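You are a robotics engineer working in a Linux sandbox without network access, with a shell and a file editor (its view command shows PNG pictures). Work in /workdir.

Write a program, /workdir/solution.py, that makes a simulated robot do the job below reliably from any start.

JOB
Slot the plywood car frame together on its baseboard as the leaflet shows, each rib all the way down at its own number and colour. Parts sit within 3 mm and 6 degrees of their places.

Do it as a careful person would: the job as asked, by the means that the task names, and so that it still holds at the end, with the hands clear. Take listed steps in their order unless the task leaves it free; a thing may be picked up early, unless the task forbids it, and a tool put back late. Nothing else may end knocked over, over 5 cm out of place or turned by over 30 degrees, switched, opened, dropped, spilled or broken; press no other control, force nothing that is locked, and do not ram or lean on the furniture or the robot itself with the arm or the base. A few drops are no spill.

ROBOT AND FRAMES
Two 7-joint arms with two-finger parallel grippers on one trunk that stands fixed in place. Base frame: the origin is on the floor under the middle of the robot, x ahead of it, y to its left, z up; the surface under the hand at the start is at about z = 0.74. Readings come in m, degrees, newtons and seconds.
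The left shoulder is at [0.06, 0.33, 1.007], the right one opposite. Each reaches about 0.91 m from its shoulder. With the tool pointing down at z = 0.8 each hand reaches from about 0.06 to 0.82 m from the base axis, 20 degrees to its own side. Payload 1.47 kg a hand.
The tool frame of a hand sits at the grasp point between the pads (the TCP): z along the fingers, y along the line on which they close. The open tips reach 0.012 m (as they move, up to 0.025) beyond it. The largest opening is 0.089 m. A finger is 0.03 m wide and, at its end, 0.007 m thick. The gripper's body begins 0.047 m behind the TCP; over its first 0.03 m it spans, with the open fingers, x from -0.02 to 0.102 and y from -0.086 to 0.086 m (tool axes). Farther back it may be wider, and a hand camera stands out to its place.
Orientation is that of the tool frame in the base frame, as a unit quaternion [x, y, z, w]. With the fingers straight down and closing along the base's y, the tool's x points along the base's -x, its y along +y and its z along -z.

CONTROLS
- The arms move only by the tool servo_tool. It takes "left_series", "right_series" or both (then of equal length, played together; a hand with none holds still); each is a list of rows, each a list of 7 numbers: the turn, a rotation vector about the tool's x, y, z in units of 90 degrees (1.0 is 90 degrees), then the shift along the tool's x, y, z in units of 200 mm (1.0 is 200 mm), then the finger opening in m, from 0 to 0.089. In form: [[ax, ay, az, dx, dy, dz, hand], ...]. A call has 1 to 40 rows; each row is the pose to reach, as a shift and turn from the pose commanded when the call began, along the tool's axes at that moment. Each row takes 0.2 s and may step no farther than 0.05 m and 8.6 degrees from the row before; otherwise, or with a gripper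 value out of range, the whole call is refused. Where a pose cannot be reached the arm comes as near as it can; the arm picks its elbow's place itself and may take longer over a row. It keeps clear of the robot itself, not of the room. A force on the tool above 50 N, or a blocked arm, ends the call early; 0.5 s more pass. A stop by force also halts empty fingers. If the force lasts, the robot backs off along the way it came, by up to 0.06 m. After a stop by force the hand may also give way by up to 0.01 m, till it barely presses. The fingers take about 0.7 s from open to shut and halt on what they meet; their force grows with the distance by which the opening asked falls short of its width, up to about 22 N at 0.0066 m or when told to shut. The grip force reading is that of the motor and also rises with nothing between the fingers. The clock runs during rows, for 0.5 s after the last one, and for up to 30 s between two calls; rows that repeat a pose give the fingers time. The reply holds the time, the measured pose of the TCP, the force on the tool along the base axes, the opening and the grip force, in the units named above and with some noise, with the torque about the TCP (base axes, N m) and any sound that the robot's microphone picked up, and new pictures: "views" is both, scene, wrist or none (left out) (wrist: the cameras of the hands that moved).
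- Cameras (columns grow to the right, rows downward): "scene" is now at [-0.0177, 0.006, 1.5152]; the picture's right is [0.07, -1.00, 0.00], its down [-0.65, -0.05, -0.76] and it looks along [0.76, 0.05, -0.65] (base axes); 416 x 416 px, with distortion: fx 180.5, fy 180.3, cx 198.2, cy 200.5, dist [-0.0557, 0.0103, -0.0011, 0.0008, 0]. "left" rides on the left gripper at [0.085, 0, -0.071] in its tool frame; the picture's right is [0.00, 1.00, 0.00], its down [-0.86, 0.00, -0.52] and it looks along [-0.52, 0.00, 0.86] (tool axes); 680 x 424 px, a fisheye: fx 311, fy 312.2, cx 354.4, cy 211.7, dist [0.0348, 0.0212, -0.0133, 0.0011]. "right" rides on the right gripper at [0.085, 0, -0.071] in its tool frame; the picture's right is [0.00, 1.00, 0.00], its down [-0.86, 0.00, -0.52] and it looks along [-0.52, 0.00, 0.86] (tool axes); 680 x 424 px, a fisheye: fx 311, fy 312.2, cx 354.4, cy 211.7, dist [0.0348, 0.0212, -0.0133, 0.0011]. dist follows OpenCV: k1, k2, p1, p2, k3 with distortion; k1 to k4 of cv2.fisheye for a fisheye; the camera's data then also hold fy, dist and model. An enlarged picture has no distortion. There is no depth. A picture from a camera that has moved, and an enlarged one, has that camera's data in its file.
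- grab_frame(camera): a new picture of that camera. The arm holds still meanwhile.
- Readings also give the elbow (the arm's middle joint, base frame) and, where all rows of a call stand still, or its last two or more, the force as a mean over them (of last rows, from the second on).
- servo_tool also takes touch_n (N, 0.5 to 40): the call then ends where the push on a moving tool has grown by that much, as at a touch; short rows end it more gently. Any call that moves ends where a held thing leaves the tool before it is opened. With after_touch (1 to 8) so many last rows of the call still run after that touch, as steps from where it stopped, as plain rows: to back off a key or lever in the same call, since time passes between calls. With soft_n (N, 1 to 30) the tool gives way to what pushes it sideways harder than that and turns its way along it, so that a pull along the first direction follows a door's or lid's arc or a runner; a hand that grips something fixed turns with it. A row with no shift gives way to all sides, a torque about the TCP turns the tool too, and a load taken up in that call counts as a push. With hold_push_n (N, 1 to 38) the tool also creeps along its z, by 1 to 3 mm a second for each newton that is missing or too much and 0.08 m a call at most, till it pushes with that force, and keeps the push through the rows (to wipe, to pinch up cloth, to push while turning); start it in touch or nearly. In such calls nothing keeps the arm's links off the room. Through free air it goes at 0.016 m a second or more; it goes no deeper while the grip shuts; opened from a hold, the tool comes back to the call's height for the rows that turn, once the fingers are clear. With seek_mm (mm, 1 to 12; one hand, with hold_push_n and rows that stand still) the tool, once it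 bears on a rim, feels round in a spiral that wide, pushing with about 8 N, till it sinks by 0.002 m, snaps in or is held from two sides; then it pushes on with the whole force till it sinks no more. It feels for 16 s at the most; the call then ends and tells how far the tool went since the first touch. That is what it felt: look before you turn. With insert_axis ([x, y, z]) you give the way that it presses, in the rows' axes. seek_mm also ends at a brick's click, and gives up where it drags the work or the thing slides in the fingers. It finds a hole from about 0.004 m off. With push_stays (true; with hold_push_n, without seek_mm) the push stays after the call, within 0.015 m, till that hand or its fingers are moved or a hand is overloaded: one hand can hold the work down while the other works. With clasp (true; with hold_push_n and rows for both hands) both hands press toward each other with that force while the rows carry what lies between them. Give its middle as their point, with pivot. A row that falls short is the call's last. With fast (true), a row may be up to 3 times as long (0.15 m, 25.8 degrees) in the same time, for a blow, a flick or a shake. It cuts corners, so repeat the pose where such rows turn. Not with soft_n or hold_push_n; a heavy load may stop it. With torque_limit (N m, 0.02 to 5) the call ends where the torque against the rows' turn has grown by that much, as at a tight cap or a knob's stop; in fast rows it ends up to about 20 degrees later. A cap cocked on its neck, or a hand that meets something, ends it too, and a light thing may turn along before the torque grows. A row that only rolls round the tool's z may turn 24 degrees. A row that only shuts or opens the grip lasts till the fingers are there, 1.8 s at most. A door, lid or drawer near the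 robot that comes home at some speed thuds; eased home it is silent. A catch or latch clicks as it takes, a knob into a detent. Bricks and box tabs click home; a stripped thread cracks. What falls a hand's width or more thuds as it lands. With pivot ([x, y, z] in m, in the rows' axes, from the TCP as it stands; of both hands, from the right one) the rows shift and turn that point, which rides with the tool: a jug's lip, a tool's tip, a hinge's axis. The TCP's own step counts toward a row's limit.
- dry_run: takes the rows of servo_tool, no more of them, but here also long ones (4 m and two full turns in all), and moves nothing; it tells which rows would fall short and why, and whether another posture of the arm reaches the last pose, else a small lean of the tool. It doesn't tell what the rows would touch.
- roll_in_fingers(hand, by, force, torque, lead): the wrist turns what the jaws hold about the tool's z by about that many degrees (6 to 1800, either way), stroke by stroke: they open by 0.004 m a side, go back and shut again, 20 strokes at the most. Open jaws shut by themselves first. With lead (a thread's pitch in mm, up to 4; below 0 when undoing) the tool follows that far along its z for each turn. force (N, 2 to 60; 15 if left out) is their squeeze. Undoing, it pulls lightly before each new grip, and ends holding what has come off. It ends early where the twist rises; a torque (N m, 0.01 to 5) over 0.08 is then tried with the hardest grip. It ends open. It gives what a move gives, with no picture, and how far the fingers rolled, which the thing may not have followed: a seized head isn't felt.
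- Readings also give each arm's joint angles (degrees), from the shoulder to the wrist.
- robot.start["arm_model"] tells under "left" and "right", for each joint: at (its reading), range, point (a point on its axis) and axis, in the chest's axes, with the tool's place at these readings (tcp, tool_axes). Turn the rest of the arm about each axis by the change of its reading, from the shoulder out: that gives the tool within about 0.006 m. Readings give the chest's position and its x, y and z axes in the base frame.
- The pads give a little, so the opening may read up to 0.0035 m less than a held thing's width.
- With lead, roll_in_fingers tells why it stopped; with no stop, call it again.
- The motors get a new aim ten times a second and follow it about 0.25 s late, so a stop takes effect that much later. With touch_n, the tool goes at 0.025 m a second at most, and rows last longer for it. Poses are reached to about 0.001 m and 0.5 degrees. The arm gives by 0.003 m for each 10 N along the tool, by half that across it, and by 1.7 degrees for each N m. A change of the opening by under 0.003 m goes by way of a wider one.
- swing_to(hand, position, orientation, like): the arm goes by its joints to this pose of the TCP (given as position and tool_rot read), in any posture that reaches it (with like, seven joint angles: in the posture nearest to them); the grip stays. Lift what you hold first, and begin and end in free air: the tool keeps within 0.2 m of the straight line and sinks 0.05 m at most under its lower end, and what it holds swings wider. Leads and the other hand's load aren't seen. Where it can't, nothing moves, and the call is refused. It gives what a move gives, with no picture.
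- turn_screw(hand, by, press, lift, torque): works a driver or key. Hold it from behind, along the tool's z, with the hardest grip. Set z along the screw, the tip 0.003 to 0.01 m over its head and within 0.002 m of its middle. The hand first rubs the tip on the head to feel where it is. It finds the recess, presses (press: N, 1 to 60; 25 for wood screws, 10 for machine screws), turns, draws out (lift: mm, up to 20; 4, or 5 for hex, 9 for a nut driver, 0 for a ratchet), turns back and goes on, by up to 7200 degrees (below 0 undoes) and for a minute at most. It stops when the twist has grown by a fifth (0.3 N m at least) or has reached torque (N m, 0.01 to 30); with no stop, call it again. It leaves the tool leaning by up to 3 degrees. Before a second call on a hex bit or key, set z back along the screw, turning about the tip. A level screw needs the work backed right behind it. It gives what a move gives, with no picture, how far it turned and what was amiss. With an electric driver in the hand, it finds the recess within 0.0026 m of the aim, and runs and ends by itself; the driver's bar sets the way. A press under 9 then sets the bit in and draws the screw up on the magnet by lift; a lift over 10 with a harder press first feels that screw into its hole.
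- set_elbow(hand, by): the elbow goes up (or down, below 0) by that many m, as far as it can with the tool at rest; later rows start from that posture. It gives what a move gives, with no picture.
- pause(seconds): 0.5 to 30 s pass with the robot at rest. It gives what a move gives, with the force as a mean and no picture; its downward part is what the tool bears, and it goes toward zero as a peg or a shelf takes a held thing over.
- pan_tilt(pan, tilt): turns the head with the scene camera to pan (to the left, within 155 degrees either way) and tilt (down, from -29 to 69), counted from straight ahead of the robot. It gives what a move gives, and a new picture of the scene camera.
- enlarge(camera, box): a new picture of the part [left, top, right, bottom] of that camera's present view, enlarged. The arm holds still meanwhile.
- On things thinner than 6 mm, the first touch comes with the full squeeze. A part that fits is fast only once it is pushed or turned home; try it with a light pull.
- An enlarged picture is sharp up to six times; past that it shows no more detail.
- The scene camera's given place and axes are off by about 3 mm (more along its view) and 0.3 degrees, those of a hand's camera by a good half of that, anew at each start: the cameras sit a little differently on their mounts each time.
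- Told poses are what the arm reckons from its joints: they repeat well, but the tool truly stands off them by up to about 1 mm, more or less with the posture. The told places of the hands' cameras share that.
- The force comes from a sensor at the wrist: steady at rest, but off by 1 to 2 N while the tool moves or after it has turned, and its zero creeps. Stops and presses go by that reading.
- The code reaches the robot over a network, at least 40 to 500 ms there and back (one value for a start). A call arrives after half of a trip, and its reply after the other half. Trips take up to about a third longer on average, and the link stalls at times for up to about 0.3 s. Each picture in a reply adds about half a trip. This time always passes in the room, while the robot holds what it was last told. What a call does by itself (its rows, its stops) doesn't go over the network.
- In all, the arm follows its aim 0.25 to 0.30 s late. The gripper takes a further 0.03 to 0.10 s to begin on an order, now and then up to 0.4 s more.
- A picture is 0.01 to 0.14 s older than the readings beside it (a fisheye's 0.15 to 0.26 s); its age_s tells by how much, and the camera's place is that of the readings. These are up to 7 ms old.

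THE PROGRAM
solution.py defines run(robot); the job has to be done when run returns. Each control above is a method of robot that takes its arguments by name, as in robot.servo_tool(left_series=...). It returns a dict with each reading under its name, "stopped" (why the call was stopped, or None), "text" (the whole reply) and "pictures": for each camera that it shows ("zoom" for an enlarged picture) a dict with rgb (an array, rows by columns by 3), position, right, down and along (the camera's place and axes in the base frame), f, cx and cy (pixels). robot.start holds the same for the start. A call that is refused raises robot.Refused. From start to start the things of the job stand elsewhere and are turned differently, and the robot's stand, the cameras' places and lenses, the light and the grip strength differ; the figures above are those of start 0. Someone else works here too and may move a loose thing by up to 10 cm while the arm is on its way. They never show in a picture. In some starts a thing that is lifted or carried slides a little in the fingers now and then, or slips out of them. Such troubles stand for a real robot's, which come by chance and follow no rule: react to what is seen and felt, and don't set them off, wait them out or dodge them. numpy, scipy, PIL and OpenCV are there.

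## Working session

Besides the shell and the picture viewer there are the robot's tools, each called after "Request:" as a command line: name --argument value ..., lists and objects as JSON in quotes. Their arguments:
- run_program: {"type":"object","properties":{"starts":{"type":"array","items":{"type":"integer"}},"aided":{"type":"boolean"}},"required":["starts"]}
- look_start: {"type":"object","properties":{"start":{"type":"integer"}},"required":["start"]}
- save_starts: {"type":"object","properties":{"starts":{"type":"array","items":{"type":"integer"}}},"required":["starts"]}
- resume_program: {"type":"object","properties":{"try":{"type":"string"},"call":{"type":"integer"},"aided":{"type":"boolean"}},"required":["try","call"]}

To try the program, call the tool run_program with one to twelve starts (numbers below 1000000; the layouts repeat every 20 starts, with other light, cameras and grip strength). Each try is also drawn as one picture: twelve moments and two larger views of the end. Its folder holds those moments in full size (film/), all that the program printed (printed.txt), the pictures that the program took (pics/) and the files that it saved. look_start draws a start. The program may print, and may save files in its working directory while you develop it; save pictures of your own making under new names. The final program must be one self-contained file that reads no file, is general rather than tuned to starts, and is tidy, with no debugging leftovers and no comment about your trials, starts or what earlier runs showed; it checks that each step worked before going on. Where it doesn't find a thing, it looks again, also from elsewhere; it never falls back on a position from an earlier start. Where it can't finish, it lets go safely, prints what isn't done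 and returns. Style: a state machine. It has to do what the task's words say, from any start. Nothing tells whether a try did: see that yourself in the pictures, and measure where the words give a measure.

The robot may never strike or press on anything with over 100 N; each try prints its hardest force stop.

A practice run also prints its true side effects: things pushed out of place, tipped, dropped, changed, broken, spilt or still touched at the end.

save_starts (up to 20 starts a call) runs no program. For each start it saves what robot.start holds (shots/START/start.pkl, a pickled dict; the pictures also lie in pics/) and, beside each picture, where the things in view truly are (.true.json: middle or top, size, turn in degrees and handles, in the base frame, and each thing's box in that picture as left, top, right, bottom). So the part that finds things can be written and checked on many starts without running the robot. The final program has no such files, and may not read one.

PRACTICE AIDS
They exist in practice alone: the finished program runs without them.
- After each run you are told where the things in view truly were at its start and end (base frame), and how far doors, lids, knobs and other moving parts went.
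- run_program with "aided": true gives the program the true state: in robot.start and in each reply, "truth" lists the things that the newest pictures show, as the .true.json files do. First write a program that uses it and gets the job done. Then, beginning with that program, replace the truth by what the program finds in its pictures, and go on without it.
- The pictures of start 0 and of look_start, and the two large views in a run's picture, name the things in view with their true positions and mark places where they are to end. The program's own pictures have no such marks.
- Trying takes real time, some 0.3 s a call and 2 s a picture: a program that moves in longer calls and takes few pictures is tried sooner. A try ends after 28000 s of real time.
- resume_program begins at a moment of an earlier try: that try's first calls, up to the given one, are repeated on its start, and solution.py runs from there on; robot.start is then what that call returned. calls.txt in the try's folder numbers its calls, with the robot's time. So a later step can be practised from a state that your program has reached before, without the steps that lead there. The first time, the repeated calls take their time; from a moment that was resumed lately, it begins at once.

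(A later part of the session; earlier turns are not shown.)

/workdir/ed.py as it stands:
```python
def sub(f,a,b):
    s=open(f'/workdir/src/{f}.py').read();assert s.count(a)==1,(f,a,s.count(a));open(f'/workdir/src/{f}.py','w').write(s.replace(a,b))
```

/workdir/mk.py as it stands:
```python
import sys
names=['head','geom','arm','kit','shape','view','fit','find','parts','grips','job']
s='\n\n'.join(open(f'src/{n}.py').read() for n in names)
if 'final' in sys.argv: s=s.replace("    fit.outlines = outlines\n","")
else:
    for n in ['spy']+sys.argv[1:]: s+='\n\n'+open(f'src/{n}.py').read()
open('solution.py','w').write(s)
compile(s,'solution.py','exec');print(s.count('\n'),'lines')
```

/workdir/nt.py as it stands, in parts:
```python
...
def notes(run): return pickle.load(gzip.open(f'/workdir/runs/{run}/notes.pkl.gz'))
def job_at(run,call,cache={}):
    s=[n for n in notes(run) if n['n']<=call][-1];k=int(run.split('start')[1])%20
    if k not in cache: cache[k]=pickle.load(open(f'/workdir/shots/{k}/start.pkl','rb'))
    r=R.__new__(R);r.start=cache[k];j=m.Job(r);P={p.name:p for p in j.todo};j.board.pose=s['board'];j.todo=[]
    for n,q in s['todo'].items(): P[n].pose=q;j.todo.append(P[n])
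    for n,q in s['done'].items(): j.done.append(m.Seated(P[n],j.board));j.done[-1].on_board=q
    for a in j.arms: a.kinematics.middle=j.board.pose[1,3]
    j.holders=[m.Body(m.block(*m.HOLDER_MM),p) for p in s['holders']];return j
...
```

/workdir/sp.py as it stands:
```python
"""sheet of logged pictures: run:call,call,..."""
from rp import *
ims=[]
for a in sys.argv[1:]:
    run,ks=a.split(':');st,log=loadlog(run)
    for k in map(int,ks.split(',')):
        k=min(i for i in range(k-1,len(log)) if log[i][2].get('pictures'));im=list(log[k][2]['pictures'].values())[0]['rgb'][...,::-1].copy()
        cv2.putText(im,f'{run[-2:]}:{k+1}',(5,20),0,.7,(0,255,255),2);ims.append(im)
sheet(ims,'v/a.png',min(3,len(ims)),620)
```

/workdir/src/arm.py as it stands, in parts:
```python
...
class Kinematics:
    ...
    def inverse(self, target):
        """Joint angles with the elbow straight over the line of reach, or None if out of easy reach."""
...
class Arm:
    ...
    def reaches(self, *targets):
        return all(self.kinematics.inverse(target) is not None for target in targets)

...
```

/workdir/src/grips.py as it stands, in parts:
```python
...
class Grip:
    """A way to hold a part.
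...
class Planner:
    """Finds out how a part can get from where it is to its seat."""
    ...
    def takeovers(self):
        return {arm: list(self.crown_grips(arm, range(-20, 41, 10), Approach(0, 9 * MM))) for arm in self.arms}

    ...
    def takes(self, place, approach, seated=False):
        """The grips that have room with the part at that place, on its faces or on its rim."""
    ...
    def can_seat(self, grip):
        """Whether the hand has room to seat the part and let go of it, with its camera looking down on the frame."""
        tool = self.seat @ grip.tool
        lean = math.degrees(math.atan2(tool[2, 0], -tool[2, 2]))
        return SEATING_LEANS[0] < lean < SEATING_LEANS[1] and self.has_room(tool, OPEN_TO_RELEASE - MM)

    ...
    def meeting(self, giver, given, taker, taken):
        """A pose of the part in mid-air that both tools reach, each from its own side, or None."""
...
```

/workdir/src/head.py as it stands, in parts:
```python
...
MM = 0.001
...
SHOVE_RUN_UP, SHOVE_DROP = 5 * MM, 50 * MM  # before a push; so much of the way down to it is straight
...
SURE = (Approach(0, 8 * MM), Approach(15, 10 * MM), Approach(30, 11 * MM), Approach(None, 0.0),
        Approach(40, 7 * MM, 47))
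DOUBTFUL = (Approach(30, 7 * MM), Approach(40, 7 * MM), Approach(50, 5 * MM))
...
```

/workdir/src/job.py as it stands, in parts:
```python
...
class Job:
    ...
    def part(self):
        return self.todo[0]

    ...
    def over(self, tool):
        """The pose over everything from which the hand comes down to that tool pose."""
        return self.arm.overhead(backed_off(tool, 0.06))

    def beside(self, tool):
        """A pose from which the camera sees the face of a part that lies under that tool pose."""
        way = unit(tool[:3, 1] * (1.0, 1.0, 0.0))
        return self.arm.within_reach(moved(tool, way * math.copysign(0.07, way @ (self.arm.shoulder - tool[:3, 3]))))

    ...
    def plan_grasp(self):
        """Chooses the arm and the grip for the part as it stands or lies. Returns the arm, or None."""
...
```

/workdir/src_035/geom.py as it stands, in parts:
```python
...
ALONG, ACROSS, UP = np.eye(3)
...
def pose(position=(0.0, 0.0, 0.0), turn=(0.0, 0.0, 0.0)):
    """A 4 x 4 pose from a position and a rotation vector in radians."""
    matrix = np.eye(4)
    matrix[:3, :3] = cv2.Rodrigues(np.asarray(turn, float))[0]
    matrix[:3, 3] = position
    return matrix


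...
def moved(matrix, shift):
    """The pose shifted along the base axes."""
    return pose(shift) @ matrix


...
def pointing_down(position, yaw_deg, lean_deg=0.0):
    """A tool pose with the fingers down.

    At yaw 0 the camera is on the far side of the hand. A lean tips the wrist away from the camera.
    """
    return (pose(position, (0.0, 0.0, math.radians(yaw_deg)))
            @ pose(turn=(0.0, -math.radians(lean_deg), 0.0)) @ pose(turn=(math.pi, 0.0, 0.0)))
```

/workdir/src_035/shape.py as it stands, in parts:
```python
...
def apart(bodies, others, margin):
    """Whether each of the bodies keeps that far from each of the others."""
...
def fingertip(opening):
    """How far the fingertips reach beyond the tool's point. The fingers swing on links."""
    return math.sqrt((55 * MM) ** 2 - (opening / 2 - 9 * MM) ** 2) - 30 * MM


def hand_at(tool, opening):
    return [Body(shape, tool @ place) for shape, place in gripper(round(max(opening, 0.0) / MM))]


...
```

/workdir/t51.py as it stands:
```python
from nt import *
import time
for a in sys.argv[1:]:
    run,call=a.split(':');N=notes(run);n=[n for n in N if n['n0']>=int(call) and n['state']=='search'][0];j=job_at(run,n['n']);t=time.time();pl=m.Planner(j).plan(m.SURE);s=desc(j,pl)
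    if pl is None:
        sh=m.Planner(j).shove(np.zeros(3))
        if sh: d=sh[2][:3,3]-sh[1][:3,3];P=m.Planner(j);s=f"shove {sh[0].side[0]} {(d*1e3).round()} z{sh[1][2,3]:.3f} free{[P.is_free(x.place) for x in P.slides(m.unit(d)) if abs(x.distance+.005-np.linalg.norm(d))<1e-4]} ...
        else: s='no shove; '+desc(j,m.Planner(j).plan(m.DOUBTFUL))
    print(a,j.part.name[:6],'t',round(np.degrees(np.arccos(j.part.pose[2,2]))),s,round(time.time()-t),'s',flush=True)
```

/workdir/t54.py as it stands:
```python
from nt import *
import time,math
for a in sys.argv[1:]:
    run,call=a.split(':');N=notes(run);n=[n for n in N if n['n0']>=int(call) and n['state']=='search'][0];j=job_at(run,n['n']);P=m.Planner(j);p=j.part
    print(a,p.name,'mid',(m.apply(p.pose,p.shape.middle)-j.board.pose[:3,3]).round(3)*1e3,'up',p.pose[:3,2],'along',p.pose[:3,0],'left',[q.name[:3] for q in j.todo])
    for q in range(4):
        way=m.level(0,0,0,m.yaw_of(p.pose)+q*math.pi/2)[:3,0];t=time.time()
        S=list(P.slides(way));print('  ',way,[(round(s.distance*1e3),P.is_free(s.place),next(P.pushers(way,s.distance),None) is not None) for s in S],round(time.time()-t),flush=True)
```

```bash
cd /workdir && N=16 python sm.py 037 124 121 122 126 129 | cut -c1-125
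```

```text
===== 124
138 search>locate red l part[0.6 1.0 -0.4 -0.6 -0.2]
151 locate>shove red l part[0.6 1.0 -0.4 -0.6 -0.2]
151 shove>search red l
157 search>locate red l part[0.8 0.6 0.8 0.1 0.0]
172 locate>shove red l part[0.8 0.6 0.8 0.1 0.0]
172 shove>locate red l
172 locate>shove red l part[0.8 0.6 0.8 0.1 0.0]
SKIP red rib: no hand can get at the red rib
-
241 search>locate yellow r part[-0.1 -0.0 0.0 0.0 0.4]
254 locate>shove yellow r part[-0.1 -0.0 0.0 0.0 0.4]
254 shove>search yellow r
259 search>locate yellow r part[1.0 0.6 0.2 0.2 0.4]
274 locate>shove yellow r part[1.0 0.6 0.2 0.2 0.4]
274 shove>search yellow r
279 search>locate yellow r part[0.7 0.5 -1.2 0.1 0.9]
301 grasp>lift yellow r w=13.3/6 at=-76,57 d=16 sc=30 lean=30 z=[0.4 -0.5 -0.7]
304 lift>inspect yellow r w=6.1
   REFUSED swing_to {'position': [0.63, 0.16, 1.05], 'like': [35.81, 40.58, 0.0, 55.35, 18.87, 60.11, 139
   REFUSED swing_to {'position': [0.63, 0.16, 1.05], 'like': [35.81, 40.58, 0.0, 55.35, 18.87, 60.11, 139
305 inspect>carry yellow r part[-0.6 -0.2 0.7 -0.0 -0.1]
   REFUSED swing_to {'position': [0.53, 0.09, 1.05], 'like': [48.53, 15.21, 0.0, 91.56, -24.72, 56.26, -1
   REFUSED swing_to {'position': [0.58, 0.13, 1.05], 'like': [42.72, 28.0, -1.05, 73.28, -2.06, 58.43, 9.
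   REFUSED swing_to {'position': [0.53, 0.09, 1.05], 'like': [48.53, 15.21, 0.0, 91.56, -24.72, 56.26, -1
319 align>insert yellow r part[-1.9 1.2 0.3 -0.0 0.1]
  ...4: 346 verify>locate yellow r part[0.1 0.2 -1.0 -0.3 0.1]
-
365 search>locate green l part[1.4 0.9 0.0 -0.0 -0.0]
378 locate>shove green l part[1.4 0.9 0.0 -0.0 -0.0]
378 shove>search green l
383 search>locate green l part[0.7 0.7 0.1 0.1 -0.5]
405 grasp>lift green l w=6.1/6 at=-12,99 d=14 sc=0 lean=0 z=[0.0 0.3 -0.9]
410 align>insert green l part[-0.0 0.5 3.5 0.2 0.2]
422 verify>locate green l part[0.2 0.1 0.4 0.2 0.4]
-
491 search>locate blue l part[1.0 0.4 0.2 -0.2 0.1]
511 grasp>lift blue l w=11.9/6 at=-82,52 d=14 sc=30 lean=45 z=[0.7 0.3 -0.6]
514 lift>inspect blue l w=6.1
515 inspect>carry blue l part[1.3 0.0 -0.0 0.2 -0.5]
524 align>insert blue l part[0.8 0.1 0.4 0.1 0.0]
536 verify>locate blue l part[0.1 1.2 -0.2 0.3 0.3]
-
559 search>locate purple r part[0.5 -0.1 -0.8 0.2 -0.7]
579 grasp>lift purple r w=74.8/75 at=-28,38 d=6 sc=0 lean=90 z=[-0.0 0.2 -1.0] RELAY
583 carry>hand_over purple r w=74.8
586 hand_over>carry purple l part[-0.9 -0.1 1.1 -1.0 0.3] w=6.1
602 align>insert purple l part[0.5 0.0 0.5 -0.1 0.3]
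613 verify>locate purple l part[-0.1 0.9 0.2 -0.2 0.2]
-
671 finish>None  l
RESULT sec red Xred:can get a ora yel gre tea blu pur bla
-
plain 4
===== 121
99 grasp>lift second r w=6.0/6 at=0,94 d=30 sc=0 lean=0 z=[-0.0 0.0 -1.0]
   STOP 108 214.9 row 9 (right hand): the held thing left the tool; the comma
Trouble: a move was stopped in row 9 (right hand): the held thing left the tool.
111 search>locate second r part[0.7 0.3 -0.6 -0.0 0.1]
126 locate>verify second l part[0.6 0.3 -1.2 0.0 0.3]
135 verify>locate second l part[-0.7 2.0 -1.7 -0.3 0.3]
-
209 search>locate orange r part[0.4 -0.6 -0.2 -0.2 0.4]
222 locate>shove orange r part[0.4 -0.6 -0.2 -0.2 0.4]
222 shove>search orange r
227 search>locate orange r part[-0.4 -0.9 -0.5 -0.5 0.1]
249 grasp>lift orange r w=55.2/56 at=44,28 d=4 sc=0 lean=90 z=[-0.0 0.4 -0.9] RELAY
252 carry>hand_over orange r w=53.6
253 hand_over>carry orange l part[1.2 0.2 -1.0 -0.3 -0.3] w=6.0
268 align>insert orange l part[-0.3 1.5 -0.6 -0.4 -0.8]
279 verify>locate orange l part[-0.3 1.2 -0.4 -0.6 0.1]
-
298 search>locate yellow r part[0.7 -0.3 -0.3 -0.1 0.5]
313 locate>shove yellow r part[0.7 -0.3 -0.3 -0.1 0.5]
313 shove>search yellow r
319 search>locate yellow r part[0.7 -0.4 0.5 -0.5 0.4]
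341 grasp>lift yellow l w=6.9/6 at=55,69 d=16 sc=15 lean=0 z=[-0.0 -0.8 -0.6]
344 lift>inspect yellow l w=6.0
345 inspect>carry yellow l part[0.3 -0.1 2.0 -0.5 -0.3]
354 align>insert yellow l part[0.2 1.2 -0.6 -0.2 0.2]
365 verify>locate yellow l part[-0.9 1.5 -0.6 -0.1 0.1]
-
383 search>locate green l part[-0.2 0.7 0.3 -0.8 0.5]
396 locate>shove green l part[-0.2 0.7 0.3 -0.8 0.5]
396 shove>search green l
401 search>locate green l part[-0.4 1.0 0.4 -0.2 0.3]
423 grasp>lift green l w=6.0/6 at=0,103 d=10 sc=0 lean=15 z=[-0.3 0.0 -1.0]
427 align>insert green l part[-0.1 1.3 -0.2 -0.4 0.3]
439 verify>locate green l part[-0.9 1.0 -0.3 -0.5 0.2]
-
456 search>locate teal r part[0.5 0.1 0.5 -0.2 -0.1]
476 grasp>EXC teal r w=0.0/6 at=-84,45 d=10 sc=40 lean=60 z=[0.7 -0.4 -0.6]
! fingers did not close on the teal rib.
482 search>locate teal r part[0.1 -0.1 0.4 -0.1 -0.1]
   STOP 507 1123.7 row 1 (right hand): the held thing left the tool; the comma
504 grasp>EXC teal r w=0.0/6 at=-84,45 d=10 sc=40 lean=60 z=[0.7 -0.3 -0.6]
! fingers did not close on the teal rib.
510 search>locate teal r part[-0.1 -0.3 0.4 -0.0 0.3]
532 grasp>EXC teal r w=0.0/6 at=-81,31 d=16 sc=30 lean=60 z=[0.7 -0.4 -0.6]
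! fingers did not close on the teal rib.
538 search>locate teal r part[0.3 -0.2 0.7 -0.1 -0.5]
560 grasp>lift teal r w=13.1/6 at=82,24 d=14 sc=30 lean=75 z=[0.8 -0.3 -0.6] RELAY
564 carry>hand_over teal r w=6.0
567 hand_over>carry teal l part[-0.3 -0.5 0.7 -0.2 -0.1] w=6.0
583 align>insert teal l part[-1.7 1.7 3.3 -0.4 -0.5]
591 verify>locate teal l part[-1.3 0.6 -1.1 -0.6 0.1]
-
609 search>locate blue l part[-0.4 -0.2 -0.2 -0.5 0.2]
629 grasp>lift blue l w=8.5/6 at=18,109 d=8 sc=40 lean=15 z=[-0.2 0.8 -0.6]
631 lift>inspect blue l w=6.0
632 inspect>carry blue l part[-0.4 -0.2 2.1 -0.2 -0.5]
641 align>insert blue l part[3.0 1.9 1.2 -0.3 0.6]
649 verify>locate blue l part[-0.6 0.6 -0.6 -0.6 0.2]
-
762 finish>None  l
RESULT fir red ora yel gre tea blu pur bla
-
plain 4
===== 122
136 search>locate red l part[-1.0 -0.1 0.1 0.3 -0.9]
156 grasp>EXC red l w=0.0/6 at=-71,30 d=10 sc=40 lean=60 z=[0.7 -0.4 -0.6]
! fingers did not close on the red rib.
162 search>locate red l part[-0.6 0.3 -0.1 0.2 -0.5]
184 grasp>lift red l w=13.7/6 at=65,23 d=16 sc=30 lean=90 z=[0.8 -0.0 -0.7] RELAY
188 carry>hand_over red l w=5.9
191 hand_over>carry red r part[0.0 -0.1 1.4 -0.5 0.5] w=5.9
207 align>insert red r part[0.3 -0.5 0.1 0.1 -0.9]
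218 verify>locate red r part[-0.2 -0.4 0.0 0.1 0.4]
-
289 search>locate yellow r part[-0.3 0.1 -0.2 -0.1 -0.1]
302 locate>shove yellow r part[-0.3 0.1 -0.2 -0.1 -0.1]
302 shove>search yellow r
308 search>locate yellow r part[-0.2 -0.2 0.6 -0.0 0.1]
330 grasp>lift yellow l w=6.8/6 at=56,70 d=16 sc=15 lean=0 z=[0.0 -0.8 -0.6]
332 lift>inspect yellow l w=5.9
333 inspect>carry yellow l part[-0.9 -0.6 1.4 -0.4 -0.9]
342 align>insert yellow l part[-0.5 0.3 2.9 -0.1 -2.8]
353 verify>locate yellow l part[-1.0 -0.2 0.3 0.1 0.2]
-
370 search>locate green l part[-0.7 0.0 0.1 -0.0 0.6]
383 locate>shove green l part[-0.7 0.0 0.1 -0.0 0.6]
383 shove>search green l
388 search>locate green l part[-1.1 0.2 0.6 0.4 -0.5]
414 grasp>lift green r w=7.6/6 at=-66,70 d=16 sc=15 lean=30 z=[0.5 0.6 -0.6]
416 lift>inspect green r w=5.9
417 inspect>carry green r part[-0.4 -0.1 0.2 -0.2 -0.1]
426 align>insert green r part[-0.3 -0.7 -0.9 0.1 0.2]
438 verify>locate green r part[0.2 -0.2 -0.4 -0.1 0.3]
-
510 search>locate blue l part[-0.8 -0.1 0.5 0.3 -0.2]
530 grasp>EXC blue l w=0.0/6 at=-81,-2 d=8 sc=40 lean=120 z=[0.6 -0.5 -0.6] RELAY
! fingers did not close on the blue rib.
   STOP 533 1293.1 row 1 (left hand): the held thing left the tool; the comman
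535 search>locate blue l part[-0.8 0.1 -0.0 0.0 0.1]
   STOP 560 1385.7 row 1 (left hand): the held thing left the tool; the comman
557 grasp>EXC blue l w=0.0/6 at=-81,-2 d=8 sc=40 lean=120 z=[0.6 -0.5 -0.6] RELAY
! fingers did not close on the blue rib.
563 search>locate blue l part[-1.4 0.5 -0.0 -0.5 -0.2]
585 grasp>lift blue l w=7.9/6 at=-83,6 d=10 sc=40 lean=105 z=[0.7 -0.3 -0.6] RELAY
588 carry>hand_over blue l w=5.9
591 hand_over>carry blue r part[0.2 -0.5 1.2 -1.0 0.1] w=5.9
   REFUSED swing_to {'position': [0.55, 0.21, 1.05], 'like': [55.14, 42.98, 0.0, 49.67, -25.53, 71.15, 60
608 align>insert blue r part[0.3 0.8 4.8 -0.2 0.2]
616 verify>locate blue r part[-0.3 -1.0 0.0 0.4 0.2]
-
728 finish>None  l
RESULT sec red ora yel gre tea blu pur bla
-
plain 5
===== 126
165 search>locate orange r part[0.4 0.5 0.1 -0.3 -0.9]
! right arm cannot reach its next place.
180 search>locate orange r part[0.5 0.2 0.2 -0.1 -0.6]
! right arm cannot reach its next place.
196 search>locate orange r part[0.1 0.3 -0.1 -0.1 -1.1]
! right arm cannot reach its next place.
212 search>locate orange r part[0.1 -0.0 -0.2 -0.2 -0.9]
! right arm cannot reach its next place.
228 search>locate orange r part[0.2 0.3 0.0 -0.1 -0.8]
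249 grasp>EXC orange r w=0.0/6 at=-81,16 d=10 sc=40 lean=120 z=[0.6 -0.5 -0.6] RELAY
! fingers did not close on the orange rib.
255 search>locate orange r part[0.3 0.2 -0.2 0.0 -1.0]
277 grasp>EXC orange r w=0.0/6 at=-81,16 d=10 sc=40 lean=120 z=[0.6 -0.5 -0.6] RELAY
! fingers did not close on the orange rib.
283 search>locate orange r part[0.0 0.3 0.3 -0.1 -2.0]
305 grasp>lift orange r w=8.4/6 at=-83,15 d=10 sc=40 lean=120 z=[0.6 -0.5 -0.6] RELAY
  ...6: 341 verify>locate orange l part[1.2 0.6 0.1 0.1 0.2]
-
459 grasp>lift teal r w=5.9/6 at=-0,91 d=30 sc=0 lean=0 z=[-0.0 -0.1 -1.0]
   STOP 463 991.8 row 12 (right hand): the held thing left the tool; the comm
Trouble: a move was stopped in row 12 (right hand): the held thing left the tool.
465 search>locate teal r part[-0.1 -0.3 -0.9 0.2 -0.3]
485 grasp>lift teal r w=5.9/6 at=-0,91 d=30 sc=0 lean=0 z=[-0.0 -0.3 -1.0]
489 align>insert teal r part[2.0 0.2 3.4 -0.1 0.1]
497 verify>locate teal r part[0.2 0.3 -1.0 0.1 0.1]
-
516 search>locate blue l part[1.3 0.6 -0.0 -0.2 0.1]
536 grasp>lift blue l w=5.9/6 at=55,73 d=30 sc=0 lean=0 z=[0.0 0.7 -0.7]
   STOP 539 1151.5 row 13 (left hand): the held thing left the tool; the comma
Trouble: a move was stopped in row 13 (left hand): the held thing left the tool.
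541 search>locate blue l part[0.8 0.5 -0.5 -0.1 0.1]
561 grasp>EXC blue l w=0.0/6 at=-74,56 d=16 sc=30 lean=45 z=[0.7 -0.2 -0.7]
! fingers did not close on the blue rib.
566 search>locate blue l part[1.0 0.6 -0.3 -0.1 0.0]
589 grasp>EXC blue l w=0.0/6 at=-74,56 d=16 sc=30 lean=45 z=[0.7 -0.2 -0.7]
! fingers did not close on the blue rib.
595 search>locate blue l part[0.8 0.6 -0.5 -0.1 0.1]
618 grasp>lift blue l w=7.7/6 at=-67,69 d=16 sc=30 lean=45 z=[0.7 -0.2 -0.7] RELAY
622 carry>hand_over blue l w=5.9
625 hand_over>carry blue r part[0.5 0.5 0.7 -0.1 0.4] w=5.9
641 align>insert blue r part[-0.3 -0.2 0.5 -0.0 0.2]
653 verify>locate blue r part[-0.6 0.6 -0.9 0.2 0.1]
-
766 finish>None  l
RESULT red ora yel gre blu pur bla
-
plain 5
===== 129
136 search>locate red l part[-1.6 -0.7 -1.2 0.3 -5.4]
149 locate>shove red l part[-1.6 -0.7 -1.2 0.3 -5.4]
149 shove>search red l
155 search>locate red l part[-1.9 -0.4 -0.1 -0.5 -0.2]
177 grasp>lift red l w=45.6/46 at=-44,21 d=5 sc=0 lean=90 z=[-0.2 0.0 -1.0] RELAY
181 carry>hand_over red l w=45.6
184 hand_over>carry red r part[-1.8 1.3 0.9 -0.2 0.1] w=6.0
200 align>insert red r part[-1.5 0.8 -0.6 -0.0 -0.6]
211 verify>locate red r part[-1.3 0.5 0.0 0.3 0.2]
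-
229 search>locate orange r part[-1.3 0.6 -0.7 0.0 0.4]
242 locate>shove orange r part[-1.3 0.6 -0.7 0.0 0.4]
242 shove>search orange r
246 search>locate orange r part[-1.3 0.6 -0.6 0.1 0.4]
259 locate>shove orange r part[-1.3 0.6 -0.6 0.1 0.4]
259 shove>search orange r
265 search>locate orange r part[-1.1 0.3 0.0 0.1 -0.1]
278 locate>shove orange r part[-1.1 0.3 0.0 0.1 -0.1]
278 shove>search orange r
283 search>locate orange r part[-0.9 0.7 -0.8 0.2 0.1]
305 grasp>lift orange r w=7.9/6 at=56,63 d=16 sc=15 lean=0 z=[-0.0 -0.8 -0.6]
308 lift>inspect orange r w=6.0
309 inspect>carry orange r part[-1.5 0.5 0.1 0.1 -0.4]
318 align>insert orange r part[-0.1 0.8 0.9 -0.1 -0.9]
329 verify>locate orange r part[-1.2 0.4 0.5 -0.1 0.4]
-
510 search>locate blue l part[-1.2 -0.1 -0.0 -0.2 -0.2]
530 grasp>EXC blue l w=0.0/6 at=-75,65 d=10 sc=40 lean=30 z=[0.4 -0.7 -0.6] RELAY
! fingers did not close on the blue rib.
536 search>locate blue l part[-2.0 -0.3 -0.2 -0.2 0.1]
558 grasp>EXC blue l w=0.0/6 at=75,64 d=10 sc=40 lean=30 z=[0.5 -0.6 -0.6] RELAY
! fingers did not close on the blue rib.
564 search>locate blue l part[-1.7 -0.5 0.4 -0.5 -0.1]
579 locate>shove blue l part[-1.7 -0.5 0.4 -0.5 -0.1]
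579 shove>search blue l
585 search>locate blue l part[-1.3 0.2 -0.2 -0.5 -0.6]
607 grasp>lift blue l w=8.4/6 at=68,-11 d=14 sc=40 lean=150 z=[-0.3 0.6 -0.7] RELAY
   REFUSED swing_to {'position': [0.53, 0.11, 1.05], 'like': [-1.1, 6.2, 0.0, 119.08, 76.93, 82.23, -124.
610 carry>hand_over blue l w=6.0
614 hand_over>carry blue r part[0.3 0.7 0.1 -2.2 0.0] w=6.0
   REFUSED swing_to {'position': [0.5, 0.12, 1.05], 'like': [45.38, 33.77, 0.0, 56.24, 0.04, 90.04, 45.54
631 align>insert blue r part[-1.1 0.8 1.6 -0.1 -0.7]
  ...1: 643 verify>locate blue r part[-1.8 0.9 -0.6 0.1 0.1]
-
755 finish>None  l
RESULT fir red ora yel gre tea blu pur bla
-
plain 6
```

```bash
cd /workdir && python sp.py 037_start124:141,148,160,163,167,170 && python t54.py 037_start124:138 037_start124:157
```

```text
037_start124:138 red rib mid [ 41. 212.  -6.] up [ 0.08 -0.88  0.47] along [1.   0.09 0.  ] left ['red', 'ora', 'yel', 'gre', 'tea', 'blu', 'pur', 'bla']
   [1.   0.09 0.  ] [(30, True, True), (40, True, False), (50, True, False), (60, True, False), (70, True, False), (80, True, False)] 6
   [-0.09  1.    0.  ] [] 0
   [-1.   -0.09  0.  ] [(30, False, False), (40, False, False), (50, False, False), (60, False, False)] 7
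   [ 0.09 -1.    0.  ] [] 0
037_start124:157 red rib mid [ 69. 214.  -8.] up [ 0.06 -0.92  0.37] along [1.   0.07 0.01] left ['red', 'ora', 'yel', 'gre', 'tea', 'blu', 'pur', 'bla']
   [1.   0.07 0.  ] [(30, True, False), (40, True, False), (50, True, False), (60, True, False), (70, True, False), (80, True, False)] 6
   [-0.07  1.    0.  ] [] 0
   [-1.   -0.07  0.  ] [] 0
   [ 0.07 -1.    0.  ] [] 0
```

View /workdir/v/a.png

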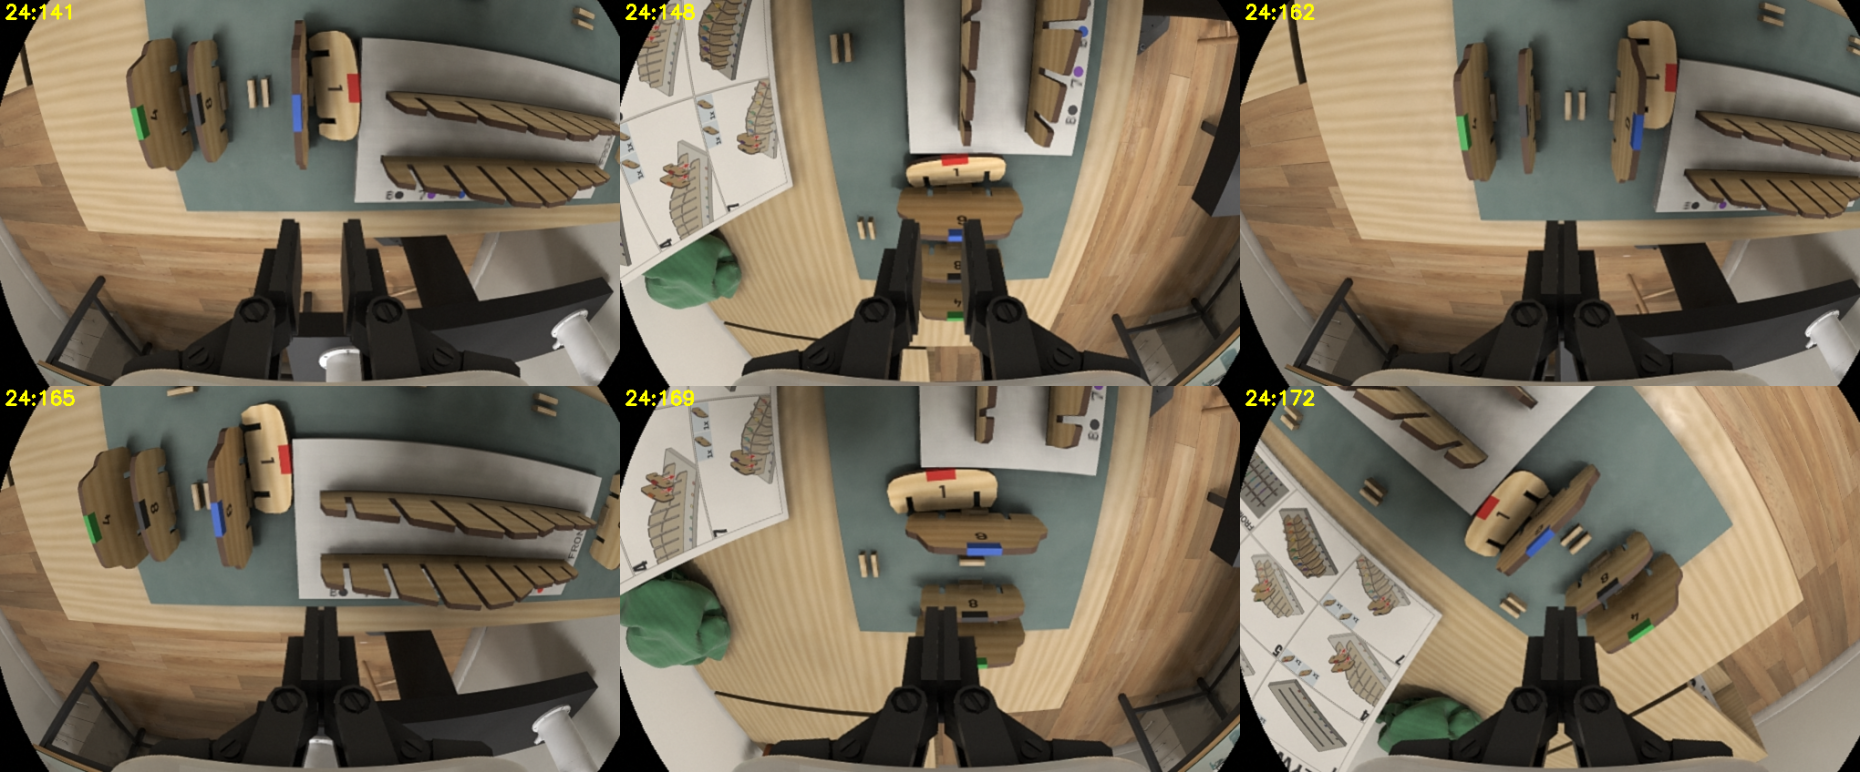

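```bash
cd /workdir && python - <<'E'
from ed import sub
sub('grips','''        for tip, lean, side, yaw in product(tips, np.radians([0, 30]), sorted(np.arange(-24, 25, 2) * MM, key=abs),
                                            (90, -90, 0, 180)):
''','''        sides = sorted(np.arange(-24, 25, 2) * MM, key=abs)
        for roll, tip, lean, side, yaw in product(np.radians([0, 20, -20]), tips, np.radians([0, 30]), sides,
                                                  (90, -90, 0, 180)):
''')
sub('grips','''                start = (frame @ pose((ahead.min() - along - SHOVE_RUN_UP, side, tip + along * math.sin(lean)),
                                      -lean * ACROSS) @ pointing_down(UP * fingertip(0.0), yaw))
''','''                height = tip + along * math.sin(lean) + across * abs(math.sin(roll))
                start = (frame @ pose((ahead.min() - along - SHOVE_RUN_UP, side, height), roll * ALONG)
                         @ pose(turn=-lean * ACROSS) @ pointing_down(UP * fingertip(0.0), yaw))
''')
sub('grips','''        """Whether the part at that place could be taken in a sure grip, with depth to spare."""
        return any(any(self.takes(place, approach._replace(depth=approach.depth + 2 * MM))) for approach in SURE)
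''','''        """Whether an arm could take the part from that place in a sure grip, with depth to spare."""
        return any(self.reaches(arm, place @ grip.entry, grip, 0.0) for approach in SURE
                   for grip in self.takes(place, approach._replace(depth=approach.depth + 2 * MM)) for arm in self.arms)
''')
E
python mk.py; (python t54.py 037_start124:138 > v/a.txt &); python t54.py 037_start124:157; sleep 5; cat v/a.txt; python t51.py 037_start124:138 037_start124:157
```

```text
2016 lines
037_start124:157 red rib mid [ 69. 214.  -8.] up [ 0.06 -0.92  0.37] along [1.   0.07 0.01] left ['red', 'ora', 'yel', 'gre', 'tea', 'blu', 'pur', 'bla']
   [1.   0.07 0.  ] [(30, True, False), (40, True, False), (50, True, False), (60, True, False), (70, True, False), (80, True, False)] 13
   [-0.07  1.    0.  ] [] 0
   [-1.   -0.07  0.  ] [] 0
   [ 0.07 -1.    0.  ] [] 0
037_start124:138 red rib mid [ 41. 212.  -6.] up [ 0.08 -0.88  0.47] along [1.   0.09 0.  ] left ['red', 'ora', 'yel', 'gre', 'tea', 'blu', 'pur', 'bla']
   [1.   0.09 0.  ] [(30, True, True), (40, True, False), (50, True, False), (60, True, False), (70, True, False), (80, True, False)] 12
   [-0.09  1.    0.  ] [] 0
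037_start124:138 red ri t 62 shove l [35.  3.  0.] z0.784 free[True] 20 s
037_start124:157 red ri t 68 no shove; NONE 37 s
```

```bash
cd /workdir && cat > t57.py <<'E'
from nt import *
import time,math
def show(P,place,tag):
    for ap in m.SURE+m.DOUBTFUL:
        G=list(P.takes(place,ap))
        for g in G[:6]:
            T=place@g.entry;print(tag,ap,f'w{g.width*1e3:.0f} d{g.depth*1e3:.0f}',np.round(g.tool[[0,2],3]*1e3),'z',T[:3,2],'x',T[:3,0],[P.reaches(a,T,g,0) for a in P.arms],[a.reaches(T) for a in P.arms])
for a in sys.argv[1:]:
    run,call,*d=a.split(':');N=notes(run);n=[n for n in N if n['n0']>=int(call) and n['state']=='search'][0];j=job_at(run,n['n']);P=m.Planner(j);p=j.part
    show(P,m.moved(p.pose,p.pose[:3,0]*np.sign(p.pose[0,0])*float(d[0])/1e3) if d else p.pose,a[-7:])
E
python t57.py 037_start124:138:30 037_start124:157 037_start124:157:10 | cut -c1-220
```

```text
:138:30 Approach(scoop=15, depth=0.01, slope=90) w6 d16 [45. 53.] z [-0.07  0.73 -0.68] x [1.   0.09 0.  ] [True, False] [True, False]
:138:30 Approach(scoop=15, depth=0.01, slope=90) w6 d14 [48. 58.] z [ 0.18  0.72 -0.67] x [ 0.98 -0.14  0.12] [True, False] [True, False]
:138:30 Approach(scoop=30, depth=0.011, slope=90) w6 d16 [39. 53.] z [-0.27  0.48 -0.84] x [ 0.94  0.32 -0.12] [False, False] [False, False]
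:138:30 Approach(scoop=30, depth=0.011, slope=90) w6 d16 [39. 53.] z [-0.27  0.48 -0.84] x [-0.94 -0.32  0.12] [False, False] [False, False]
:138:30 Approach(scoop=30, depth=0.011, slope=90) w6 d16 [37. 58.] z [ 0.18  0.52 -0.84] x [ 0.98 -0.14  0.12] [True, False] [True, False]
:138:30 Approach(scoop=30, depth=0.011, slope=90) w6 d16 [45. 53.] z [-0.05  0.52 -0.85] x [1.   0.09 0.  ] [True, False] [True, False]
:138:30 Approach(scoop=30, depth=0.007, slope=90) w6 d16 [39. 53.] z [-0.27  0.48 -0.84] x [ 0.94  0.32 -0.12] [False, False] [False, False]
:138:30 Approach(scoop=30, depth=0.007, slope=90) w6 d16 [39. 53.] z [-0.27  0.48 -0.84] x [-0.94 -0.32  0.12] [False, False] [False, False]
:138:30 Approach(scoop=30, depth=0.007, slope=90) w6 d16 [37. 58.] z [ 0.18  0.52 -0.84] x [ 0.98 -0.14  0.12] [True, False] [True, False]
:138:30 Approach(scoop=40, depth=0.007, slope=90) w6 d16 [39. 53.] z [-0.23  0.33 -0.92] x [ 0.94  0.32 -0.12] [False, False] [True, False]
:138:30 Approach(scoop=40, depth=0.007, slope=90) w6 d16 [39. 53.] z [-0.23  0.33 -0.92] x [-0.94 -0.32  0.12] [False, False] [True, False]
:138:30 Approach(scoop=40, depth=0.007, slope=90) w6 d16 [37. 58.] z [ 0.17  0.37 -0.92] x [ 0.98 -0.14  0.12] [True, False] [True, False]
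:138:30 Approach(scoop=40, depth=0.007, slope=90) w6 d16 [45. 53.] z [-0.03  0.37 -0.93] x [1.   0.09 0.  ] [True, False] [True, False]
:138:30 Approach(scoop=40, depth=0.007, slope=90) w6 d16 [45. 53.] z [-0.03  0.37 -0.93] x [-1.   -0.09 -0.  ] [True, False] [True, False]
:138:30 Approach(scoop=40, depth=0.007, slope=90) w6 d16 [54. 49.] z [-0.23  0.33 -0.92] x [ 0.94  0.32 -0.12] [False, False] [True, False]
:138:30 Approach(scoop=50, depth=0.005, slope=90) w6 d14 [39. 54.] z [-0.18  0.17 -0.97] x [ 0.94  0.32 -0.12] [True, False] [True, False]
:138:30 Approach(scoop=50, depth=0.005, slope=90) w6 d14 [39. 54.] z [-0.18  0.17 -0.97] x [-0.94 -0.32  0.12] [True, False] [True, False]
:138:30 Approach(scoop=50, depth=0.005, slope=90) w6 d10 [36. 63.] z [ 0.15  0.2  -0.97] x [ 0.98 -0.14  0.12] [True, False] [True, False]
:138:30 Approach(scoop=50, depth=0.005, slope=90) w6 d10 [36. 63.] z [ 0.15  0.2  -0.97] x [-0.98  0.14 -0.12] [False, False] [False, False]
:138:30 Approach(scoop=50, depth=0.005, slope=90) w6 d14 [45. 54.] z [-0.02  0.2  -0.98] x [1.   0.09 0.  ] [True, False] [True, False]
:138:30 Approach(scoop=50, depth=0.005, slope=90) w6 d14 [45. 54.] z [-0.02  0.2  -0.98] x [-1.   -0.09 -0.  ] [False, False] [True, False]
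124:157 Approach(scoop=30, depth=0.011, slope=90) w6 d14 [39. 54.] z [-0.26  0.57 -0.78] x [ 0.95  0.31 -0.09] [False, False] [False, False]
124:157 Approach(scoop=30, depth=0.011, slope=90) w6 d16 [45. 53.] z [-0.04  0.61 -0.79] x [1.   0.07 0.01] [True, False] [True, False]
124:157 Approach(scoop=30, depth=0.007, slope=90) w6 d14 [39. 54.] z [-0.26  0.57 -0.78] x [ 0.95  0.31 -0.09] [False, False] [False, False]
124:157 Approach(scoop=40, depth=0.007, slope=90) w6 d14 [39. 54.] z [-0.22  0.43 -0.87] x [ 0.95  0.31 -0.09] [False, False] [True, False]
124:157 Approach(scoop=40, depth=0.007, slope=90) w6 d10 [40. 58.] z [-0.22  0.43 -0.87] x [-0.95 -0.31  0.09] [False, False] [True, False]
124:157 Approach(scoop=40, depth=0.007, slope=90) w6 d16 [37. 58.] z [ 0.17  0.46 -0.87] x [ 0.98 -0.17  0.1 ] [True, False] [True, False]
124:157 Approach(scoop=40, depth=0.007, slope=90) w6 d16 [45. 53.] z [-0.03  0.47 -0.88] x [1.   0.07 0.01] [True, False] [True, False]
124:157 Approach(scoop=40, depth=0.007, slope=90) w6 d12 [54. 52.] z [-0.22  0.43 -0.87] x [ 0.95  0.31 -0.09] [False, False] [False, False]
124:157 Approach(scoop=40, depth=0.007, slope=90) w6 d12 [54. 52.] z [-0.22  0.43 -0.87] x [-0.95 -0.31  0.09] [False, False] [False, False]
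124:157 Approach(scoop=50, depth=0.005, slope=90) w6 d14 [39. 54.] z [-0.18  0.28 -0.94] x [ 0.95  0.31 -0.09] [True, False] [True, False]
124:157 Approach(scoop=50, depth=0.005, slope=90) w6 d14 [39. 54.] z [-0.18  0.28 -0.94] x [-0.95 -0.31  0.09] [True, False] [True, False]
124:157 Approach(scoop=50, depth=0.005, slope=90) w6 d12 [37. 61.] z [ 0.15  0.3  -0.94] x [ 0.98 -0.17  0.1 ] [True, False] [True, False]
124:157 Approach(scoop=50, depth=0.005, slope=90) w6 d12 [37. 61.] z [ 0.15  0.3  -0.94] x [-0.98  0.17 -0.1 ] [False, False] [False, False]
124:157 Approach(scoop=50, depth=0.005, slope=90) w6 d16 [45. 53.] z [-0.02  0.31 -0.95] x [1.   0.07 0.01] [True, False] [True, False]
124:157 Approach(scoop=50, depth=0.005, slope=90) w6 d16 [45. 53.] z [-0.02  0.31 -0.95] x [-1.   -0.07 -0.01] [True, False] [True, False]
:157:10 Approach(scoop=15, depth=0.01, slope=90) w6 d16 [45. 53.] z [-0.05  0.8  -0.6 ] x [1.   0.07 0.01] [True, False] [True, False]
:157:10 Approach(scoop=30, depth=0.011, slope=90) w6 d16 [30. 56.] z [-0.04  0.61 -0.79] x [1.   0.07 0.01] [True, False] [True, False]
:157:10 Approach(scoop=30, depth=0.011, slope=90) w6 d16 [37. 58.] z [ 0.19  0.6  -0.78] x [ 0.98 -0.17  0.1 ] [True, False] [True, False]
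:157:10 Approach(scoop=30, depth=0.011, slope=90) w6 d16 [45. 53.] z [-0.04  0.61 -0.79] x [1.   0.07 0.01] [True, False] [True, False]
:157:10 Approach(scoop=None, depth=0.0, slope=90) w43 d4 [56. 22.] z [ 0.03 -0.37 -0.93] x [1.   0.07 0.01] [True, False] [True, False]
:157:10 Approach(scoop=None, depth=0.0, slope=90) w43 d4 [56. 22.] z [ 0.03 -0.37 -0.93] x [-1.   -0.07 -0.01] [True, False] [True, False]
:157:10 Approach(scoop=30, depth=0.007, slope=90) w6 d16 [30. 56.] z [-0.04  0.61 -0.79] x [1.   0.07 0.01] [True, False] [True, False]
:157:10 Approach(scoop=30, depth=0.007, slope=90) w6 d16 [37. 58.] z [ 0.19  0.6  -0.78] x [ 0.98 -0.17  0.1 ] [True, False] [True, False]
:157:10 Approach(scoop=40, depth=0.007, slope=90) w6 d16 [30. 56.] z [-0.03  0.47 -0.88] x [1.   0.07 0.01] [True, False] [True, False]
:157:10 Approach(scoop=40, depth=0.007, slope=90) w6 d14 [39. 54.] z [-0.22  0.43 -0.87] x [ 0.95  0.31 -0.09] [False, False] [True, False]
:157:10 Approach(scoop=40, depth=0.007, slope=90) w6 d14 [39. 54.] z [-0.22  0.43 -0.87] x [-0.95 -0.31  0.09] [False, False] [True, False]
:157:10 Approach(scoop=40, depth=0.007, slope=90) w6 d16 [37. 58.] z [ 0.17  0.46 -0.87] x [ 0.98 -0.17  0.1 ] [True, False] [True, False]
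:157:10 Approach(scoop=40, depth=0.007, slope=90) w6 d16 [45. 53.] z [-0.03  0.47 -0.88] x [1.   0.07 0.01] [True, False] [True, False]
:157:10 Approach(scoop=50, depth=0.005, slope=90) w6 d16 [30. 56.] z [-0.02  0.31 -0.95] x [1.   0.07 0.01] [True, False] [True, False]
:157:10 Approach(scoop=50, depth=0.005, slope=90) w6 d16 [30. 56.] z [-0.02  0.31 -0.95] x [-1.   -0.07 -0.01] [True, False] [True, False]
:157:10 Approach(scoop=50, depth=0.005, slope=90) w6 d14 [39. 54.] z [-0.18  0.28 -0.94] x [ 0.95  0.31 -0.09] [False, False] [True, False]
:157:10 Approach(scoop=50, depth=0.005, slope=90) w6 d14 [39. 54.] z [-0.18  0.28 -0.94] x [-0.95 -0.31  0.09] [False, False] [True, False]
:157:10 Approach(scoop=50, depth=0.005, slope=90) w6 d16 [37. 58.] z [ 0.15  0.3  -0.94] x [ 0.98 -0.17  0.1 ] [True, False] [True, False]
:157:10 Approach(scoop=50, depth=0.005, slope=90) w6 d16 [37. 58.] z [ 0.15  0.3  -0.94] x [-0.98  0.17 -0.1 ] [False, False] [False, False]
```

```bash
cd /workdir && cat > t58.py <<'E'
from nt import *
run,call=sys.argv[1].split(':');N=notes(run);n=[n for n in N if n['n0']>=int(call) and n['state']=='search'][0];j=job_at(run,n['n']);P=m.Planner(j);p=j.part
L=lambda T:round(np.degrees(np.arctan2(T[0,2],-T[2,2])))
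for a in P.arms: print(a.side,[(round(g.tool[0,3]*1e3),L(g.tool),round(g.depth*1e3)) for g in P.takeovers[a]])
for ap in m.SURE[2:3]+m.DOUBTFUL[1:2]:
  for g in P.takes(p.pose,ap):
    T=p.pose@g.entry
    for giver,taker in (P.arms,P.arms[::-1]):
        if not P.reaches(giver,T,g,0): continue
        hand=m.hand_at(g.tool,g.opening);r=[]
        for tk in P.takeovers[taker]:
            for k,turn in enumerate(p.turns):
                if m.apart(hand,m.hand_at(turn@tk.tool,m.OPEN_TO_TAKE_OVER),.006): r.append((round(tk.tool[0,3]*1e3),L(tk.tool),k,P.meeting(giver,g.tool,taker,turn@tk.tool) is not None))
        direct=[(P.can_seat(g2),P.reaches(giver,P.seat@g2.tool,g2,0),giver.reaches(P.seat@g2.tool)) for turn in p.turns for g2 in [m.Grip(turn@g.tool,g.width,g.depth)]]
        print(ap.scoop,np.round(g.tool[[0,2],3]*1e3),'lean',L(g.tool),'toolx',g.tool[:3,0],'open',round(g.opening*1e3),giver.side,r,direct)
E
python t58.py 037_start124:157 | cut -c1-420
```

```text
left [(0, -10, 30), (0, 20, 30), (12, 0, 30), (0, 30, 30), (0, 40, 28), (-12, 20, 22), (12, -10, 28), (0, -20, 30), (-12, 30, 18), (-12, 40, 18)]
right [(0, 0, 30), (0, 10, 30), (0, 20, 30), (0, -10, 30), (12, 0, 30), (-12, 0, 30), (0, 30, 30), (-12, 10, 28), (0, 40, 28), (-12, 20, 22), (-12, 30, 18), (12, -10, 28), (-12, 40, 18)]
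30 [45. 53.] lean 0 toolx [1. 0. 0.] open 20 left [] [(False, True, True), (False, True, True)]
40 [37. 58.] lean 15 toolx [0.97 0.   0.26] open 25 left [] [(False, False, True), (False, False, True)]
40 [45. 53.] lean 0 toolx [1. 0. 0.] open 25 left [] [(False, True, True), (False, True, True)]
```

```bash
cd /workdir && cat mkres2.py; cut -c1-260 src/res.py | head -30; python - <<'E'
from nt import *
N=notes('037_start126');n=[n for n in N if n['n0']>=165 and n['state']=='search'][0];j=job_at('037_start126',n['n']);arm=j.plan_grasp();T=j.part.pose@j.grip.entry
print(arm.side,T)
for name,f in (('over',lambda:j.over(T)),('beside',lambda:j.beside(j.over(T)))):
    try: print(name,f()[:3,3],np.degrees(arm.kinematics.inverse(f())))
    except m.Trouble as e: print(name,e)
print(np.degrees(arm.kinematics.limits).T)
E
```

```text
"""writes src/res.py for resume_program: args run:call ... (call = first call number of a search state)"""
from nt import *
import base64,zlib,re
ST={};STARTS={}
for a in sys.argv[1:]:
    run,call=a.split(':');call=int(call);st,log=pickle.load(gzip.open(f'runs/{run}/log.pkl.gz'));STARTS[run]={k:v for k,v in st.items() if k not in('truth','text')}
    N=notes(run);i=min(k for k,n in enumerate(N) if n['n0']>=call and n['state']=='search');n=N[i-1];r=[x[2] for x in log[:N[i]['n0']] if 'clock' in x[2]][-1]
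    name=N[i]['part'];order=[q.name for q in m.kit_parts()];left={k:p for k,p in n['todo'].items() if order.index(k)<order.index(name)}
    ST[round(r['clock'],1),tuple(r['left_position'])]=dict(run=run,part=name,left=left,arm=n['arm'],**{k:n[k] for k in('board','todo','done','holders','cams')});print(run,name,'call',N[i]['n0'])
def plain(x):
    if isinstance(x,np.ndarray): return ('ND',x.tolist())
    if isinstance(x,dict): return {k:plain(v) for k,v in x.items()}
    if isinstance(x,(list,tuple)): return [plain(v) for v in x]
    return x
blob=base64.b64encode(zlib.compress(pickle.dumps(plain((ST,STARTS))),9)).decode()
s=open('src/res020.py').read();s=re.sub(r"b64decode\('[^']*'\)",lambda _:f"b64decode('{blob}')",s);open('src/res.py','w').write(s)
import base64,zlib
def _un(x):
    if isinstance(x,tuple): return np.array(x[1])
    if isinstance(x,dict): return {k:_un(v) for k,v in x.items()}
    if isinstance(x,list): return [_un(v) for v in x]
    return x
ST,STARTS=_un(pickle.loads(zlib.decompress(base64.b64decode('eNrlXXk8Vd3Xr5C5aCBFaU5pkAZKDg22IUXIUOLimqfMRU+aSCj1KI0qqVSaRxkOGpCikKlJkUikUSHedc4+1xANvP0+b7/Pez/PH8fde52z9tpr+H7XPrfHn3unilUP+mMaPm5N+Dik4nTMmvog4oWP4whb/oeIyOj71Q0tUEREzRj/Axq6GwLDA8JhagiXm6dzeIj
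_run=run
class Resumed:
    def __init__(s,robot):
        s.robot=robot;now=robot.start;s.Refused=robot.Refused
        s.state=ST[min(ST,key=lambda k:abs(k[0]-now['clock'])/30+1e3*np.linalg.norm(np.array(k[1])-now['left_position']))]
        s.start=dict(STARTS[s.state['run']]);s.start['pictures']={n:dict(p,rgb=np.full((416,416,3),128,np.uint8)) for n,p in s.start['pictures'].items()}
        s.start.update({k:v for k,v in now.items() if k not in('pictures','arm_model')})
    def __getattr__(s,n): return getattr(s.robot,n)
def HOOK(job,spy):
    n=spy.robot.state
    for c,(p,w) in zip((job.arms[0].camera,job.arms[1].camera,job.head_camera),n['cams']): c.pose,c.white=p,w
    job.board.pose=n['board'];job.holders=[Body(block(*HOLDER_MM),p) for p in n['holders']];todo=[];job.left=[]
    for p in job.todo:
        if p.name in n['done']: job.done.append(Seated(p,job.board));job.done[-1].on_board=n['done'][p.name]
        elif p.name in n['left']: p.pose=n['left'][p.name];job.left.append(p)
        else: p.pose=p.home=n['todo'][p.name];todo.append(p)
    job.todo=todo;job.arm=job.arms[n['arm']=='right'];first=todo[0]
    for a in job.arms: a.opening=max(a.width,.018);a.kinematics.middle=job.board.pose[1,3]
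    B=Job.bodies.fget;Job.bodies=property(lambda s:B(s)+s.left)
    O=Job.profile_offset;Job.profile_offset=lambda s,*a:O(s,*a) if s.profiles else np.zeros(3)
    job.survey=job.search;loc=job.locate
    def locate(): return loc() if job.part is first else None
    job.locate=locateTraceback (most recent call last):
  File "<stdin>", line 2, in <module>
  File "/workdir/solution.py", line 1940, in plan_grasp
    return self.take_turn(arm)
           ~~~~~~~~~~~~~~^^^^^
  File "/workdir/solution.py", line 1859, in take_turn
    self.park(self.arm)
    ~~~~~~~~~^^^^^^^^^^
  File "/workdir/solution.py", line 1869, in park
    arm.travel(self.rest(arm))
    ~~~~~~~~~~^^^^^^^^^^^^^^^^
  File "/workdir/solution.py", line 353, in travel
    self.swing(at_height(target, SWING_HEIGHT))
    ~~~~~~~~~~^^^^^^^^^^^^^^^^^^^^^^^^^^^^^^^^^
  File "/workdir/solution.py", line 274, in swing
    self.swing_as(target, self.kinematics.inverse(target))
    ~~~~~~~~~~~~~^^^^^^^^^^^^^^^^^^^^^^^^^^^^^^^^^^^^^^^^^
  File "/workdir/solution.py", line 279, in swing_as
    reply = self.robot.swing_to(
        hand=self.side, position=target[:3, 3].tolist(), like=np.degrees(joints).tolist(),
        orientation=Rotation.from_matrix(target[:3, :3]).as_quat().tolist())
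  File "/workdir/rp.py", line 22, in call
    if s.k>=min(s.upto,len(s.log)): raise End
                       ~~~^^^^^^^
TypeError: object of type 'function' has no len()
```

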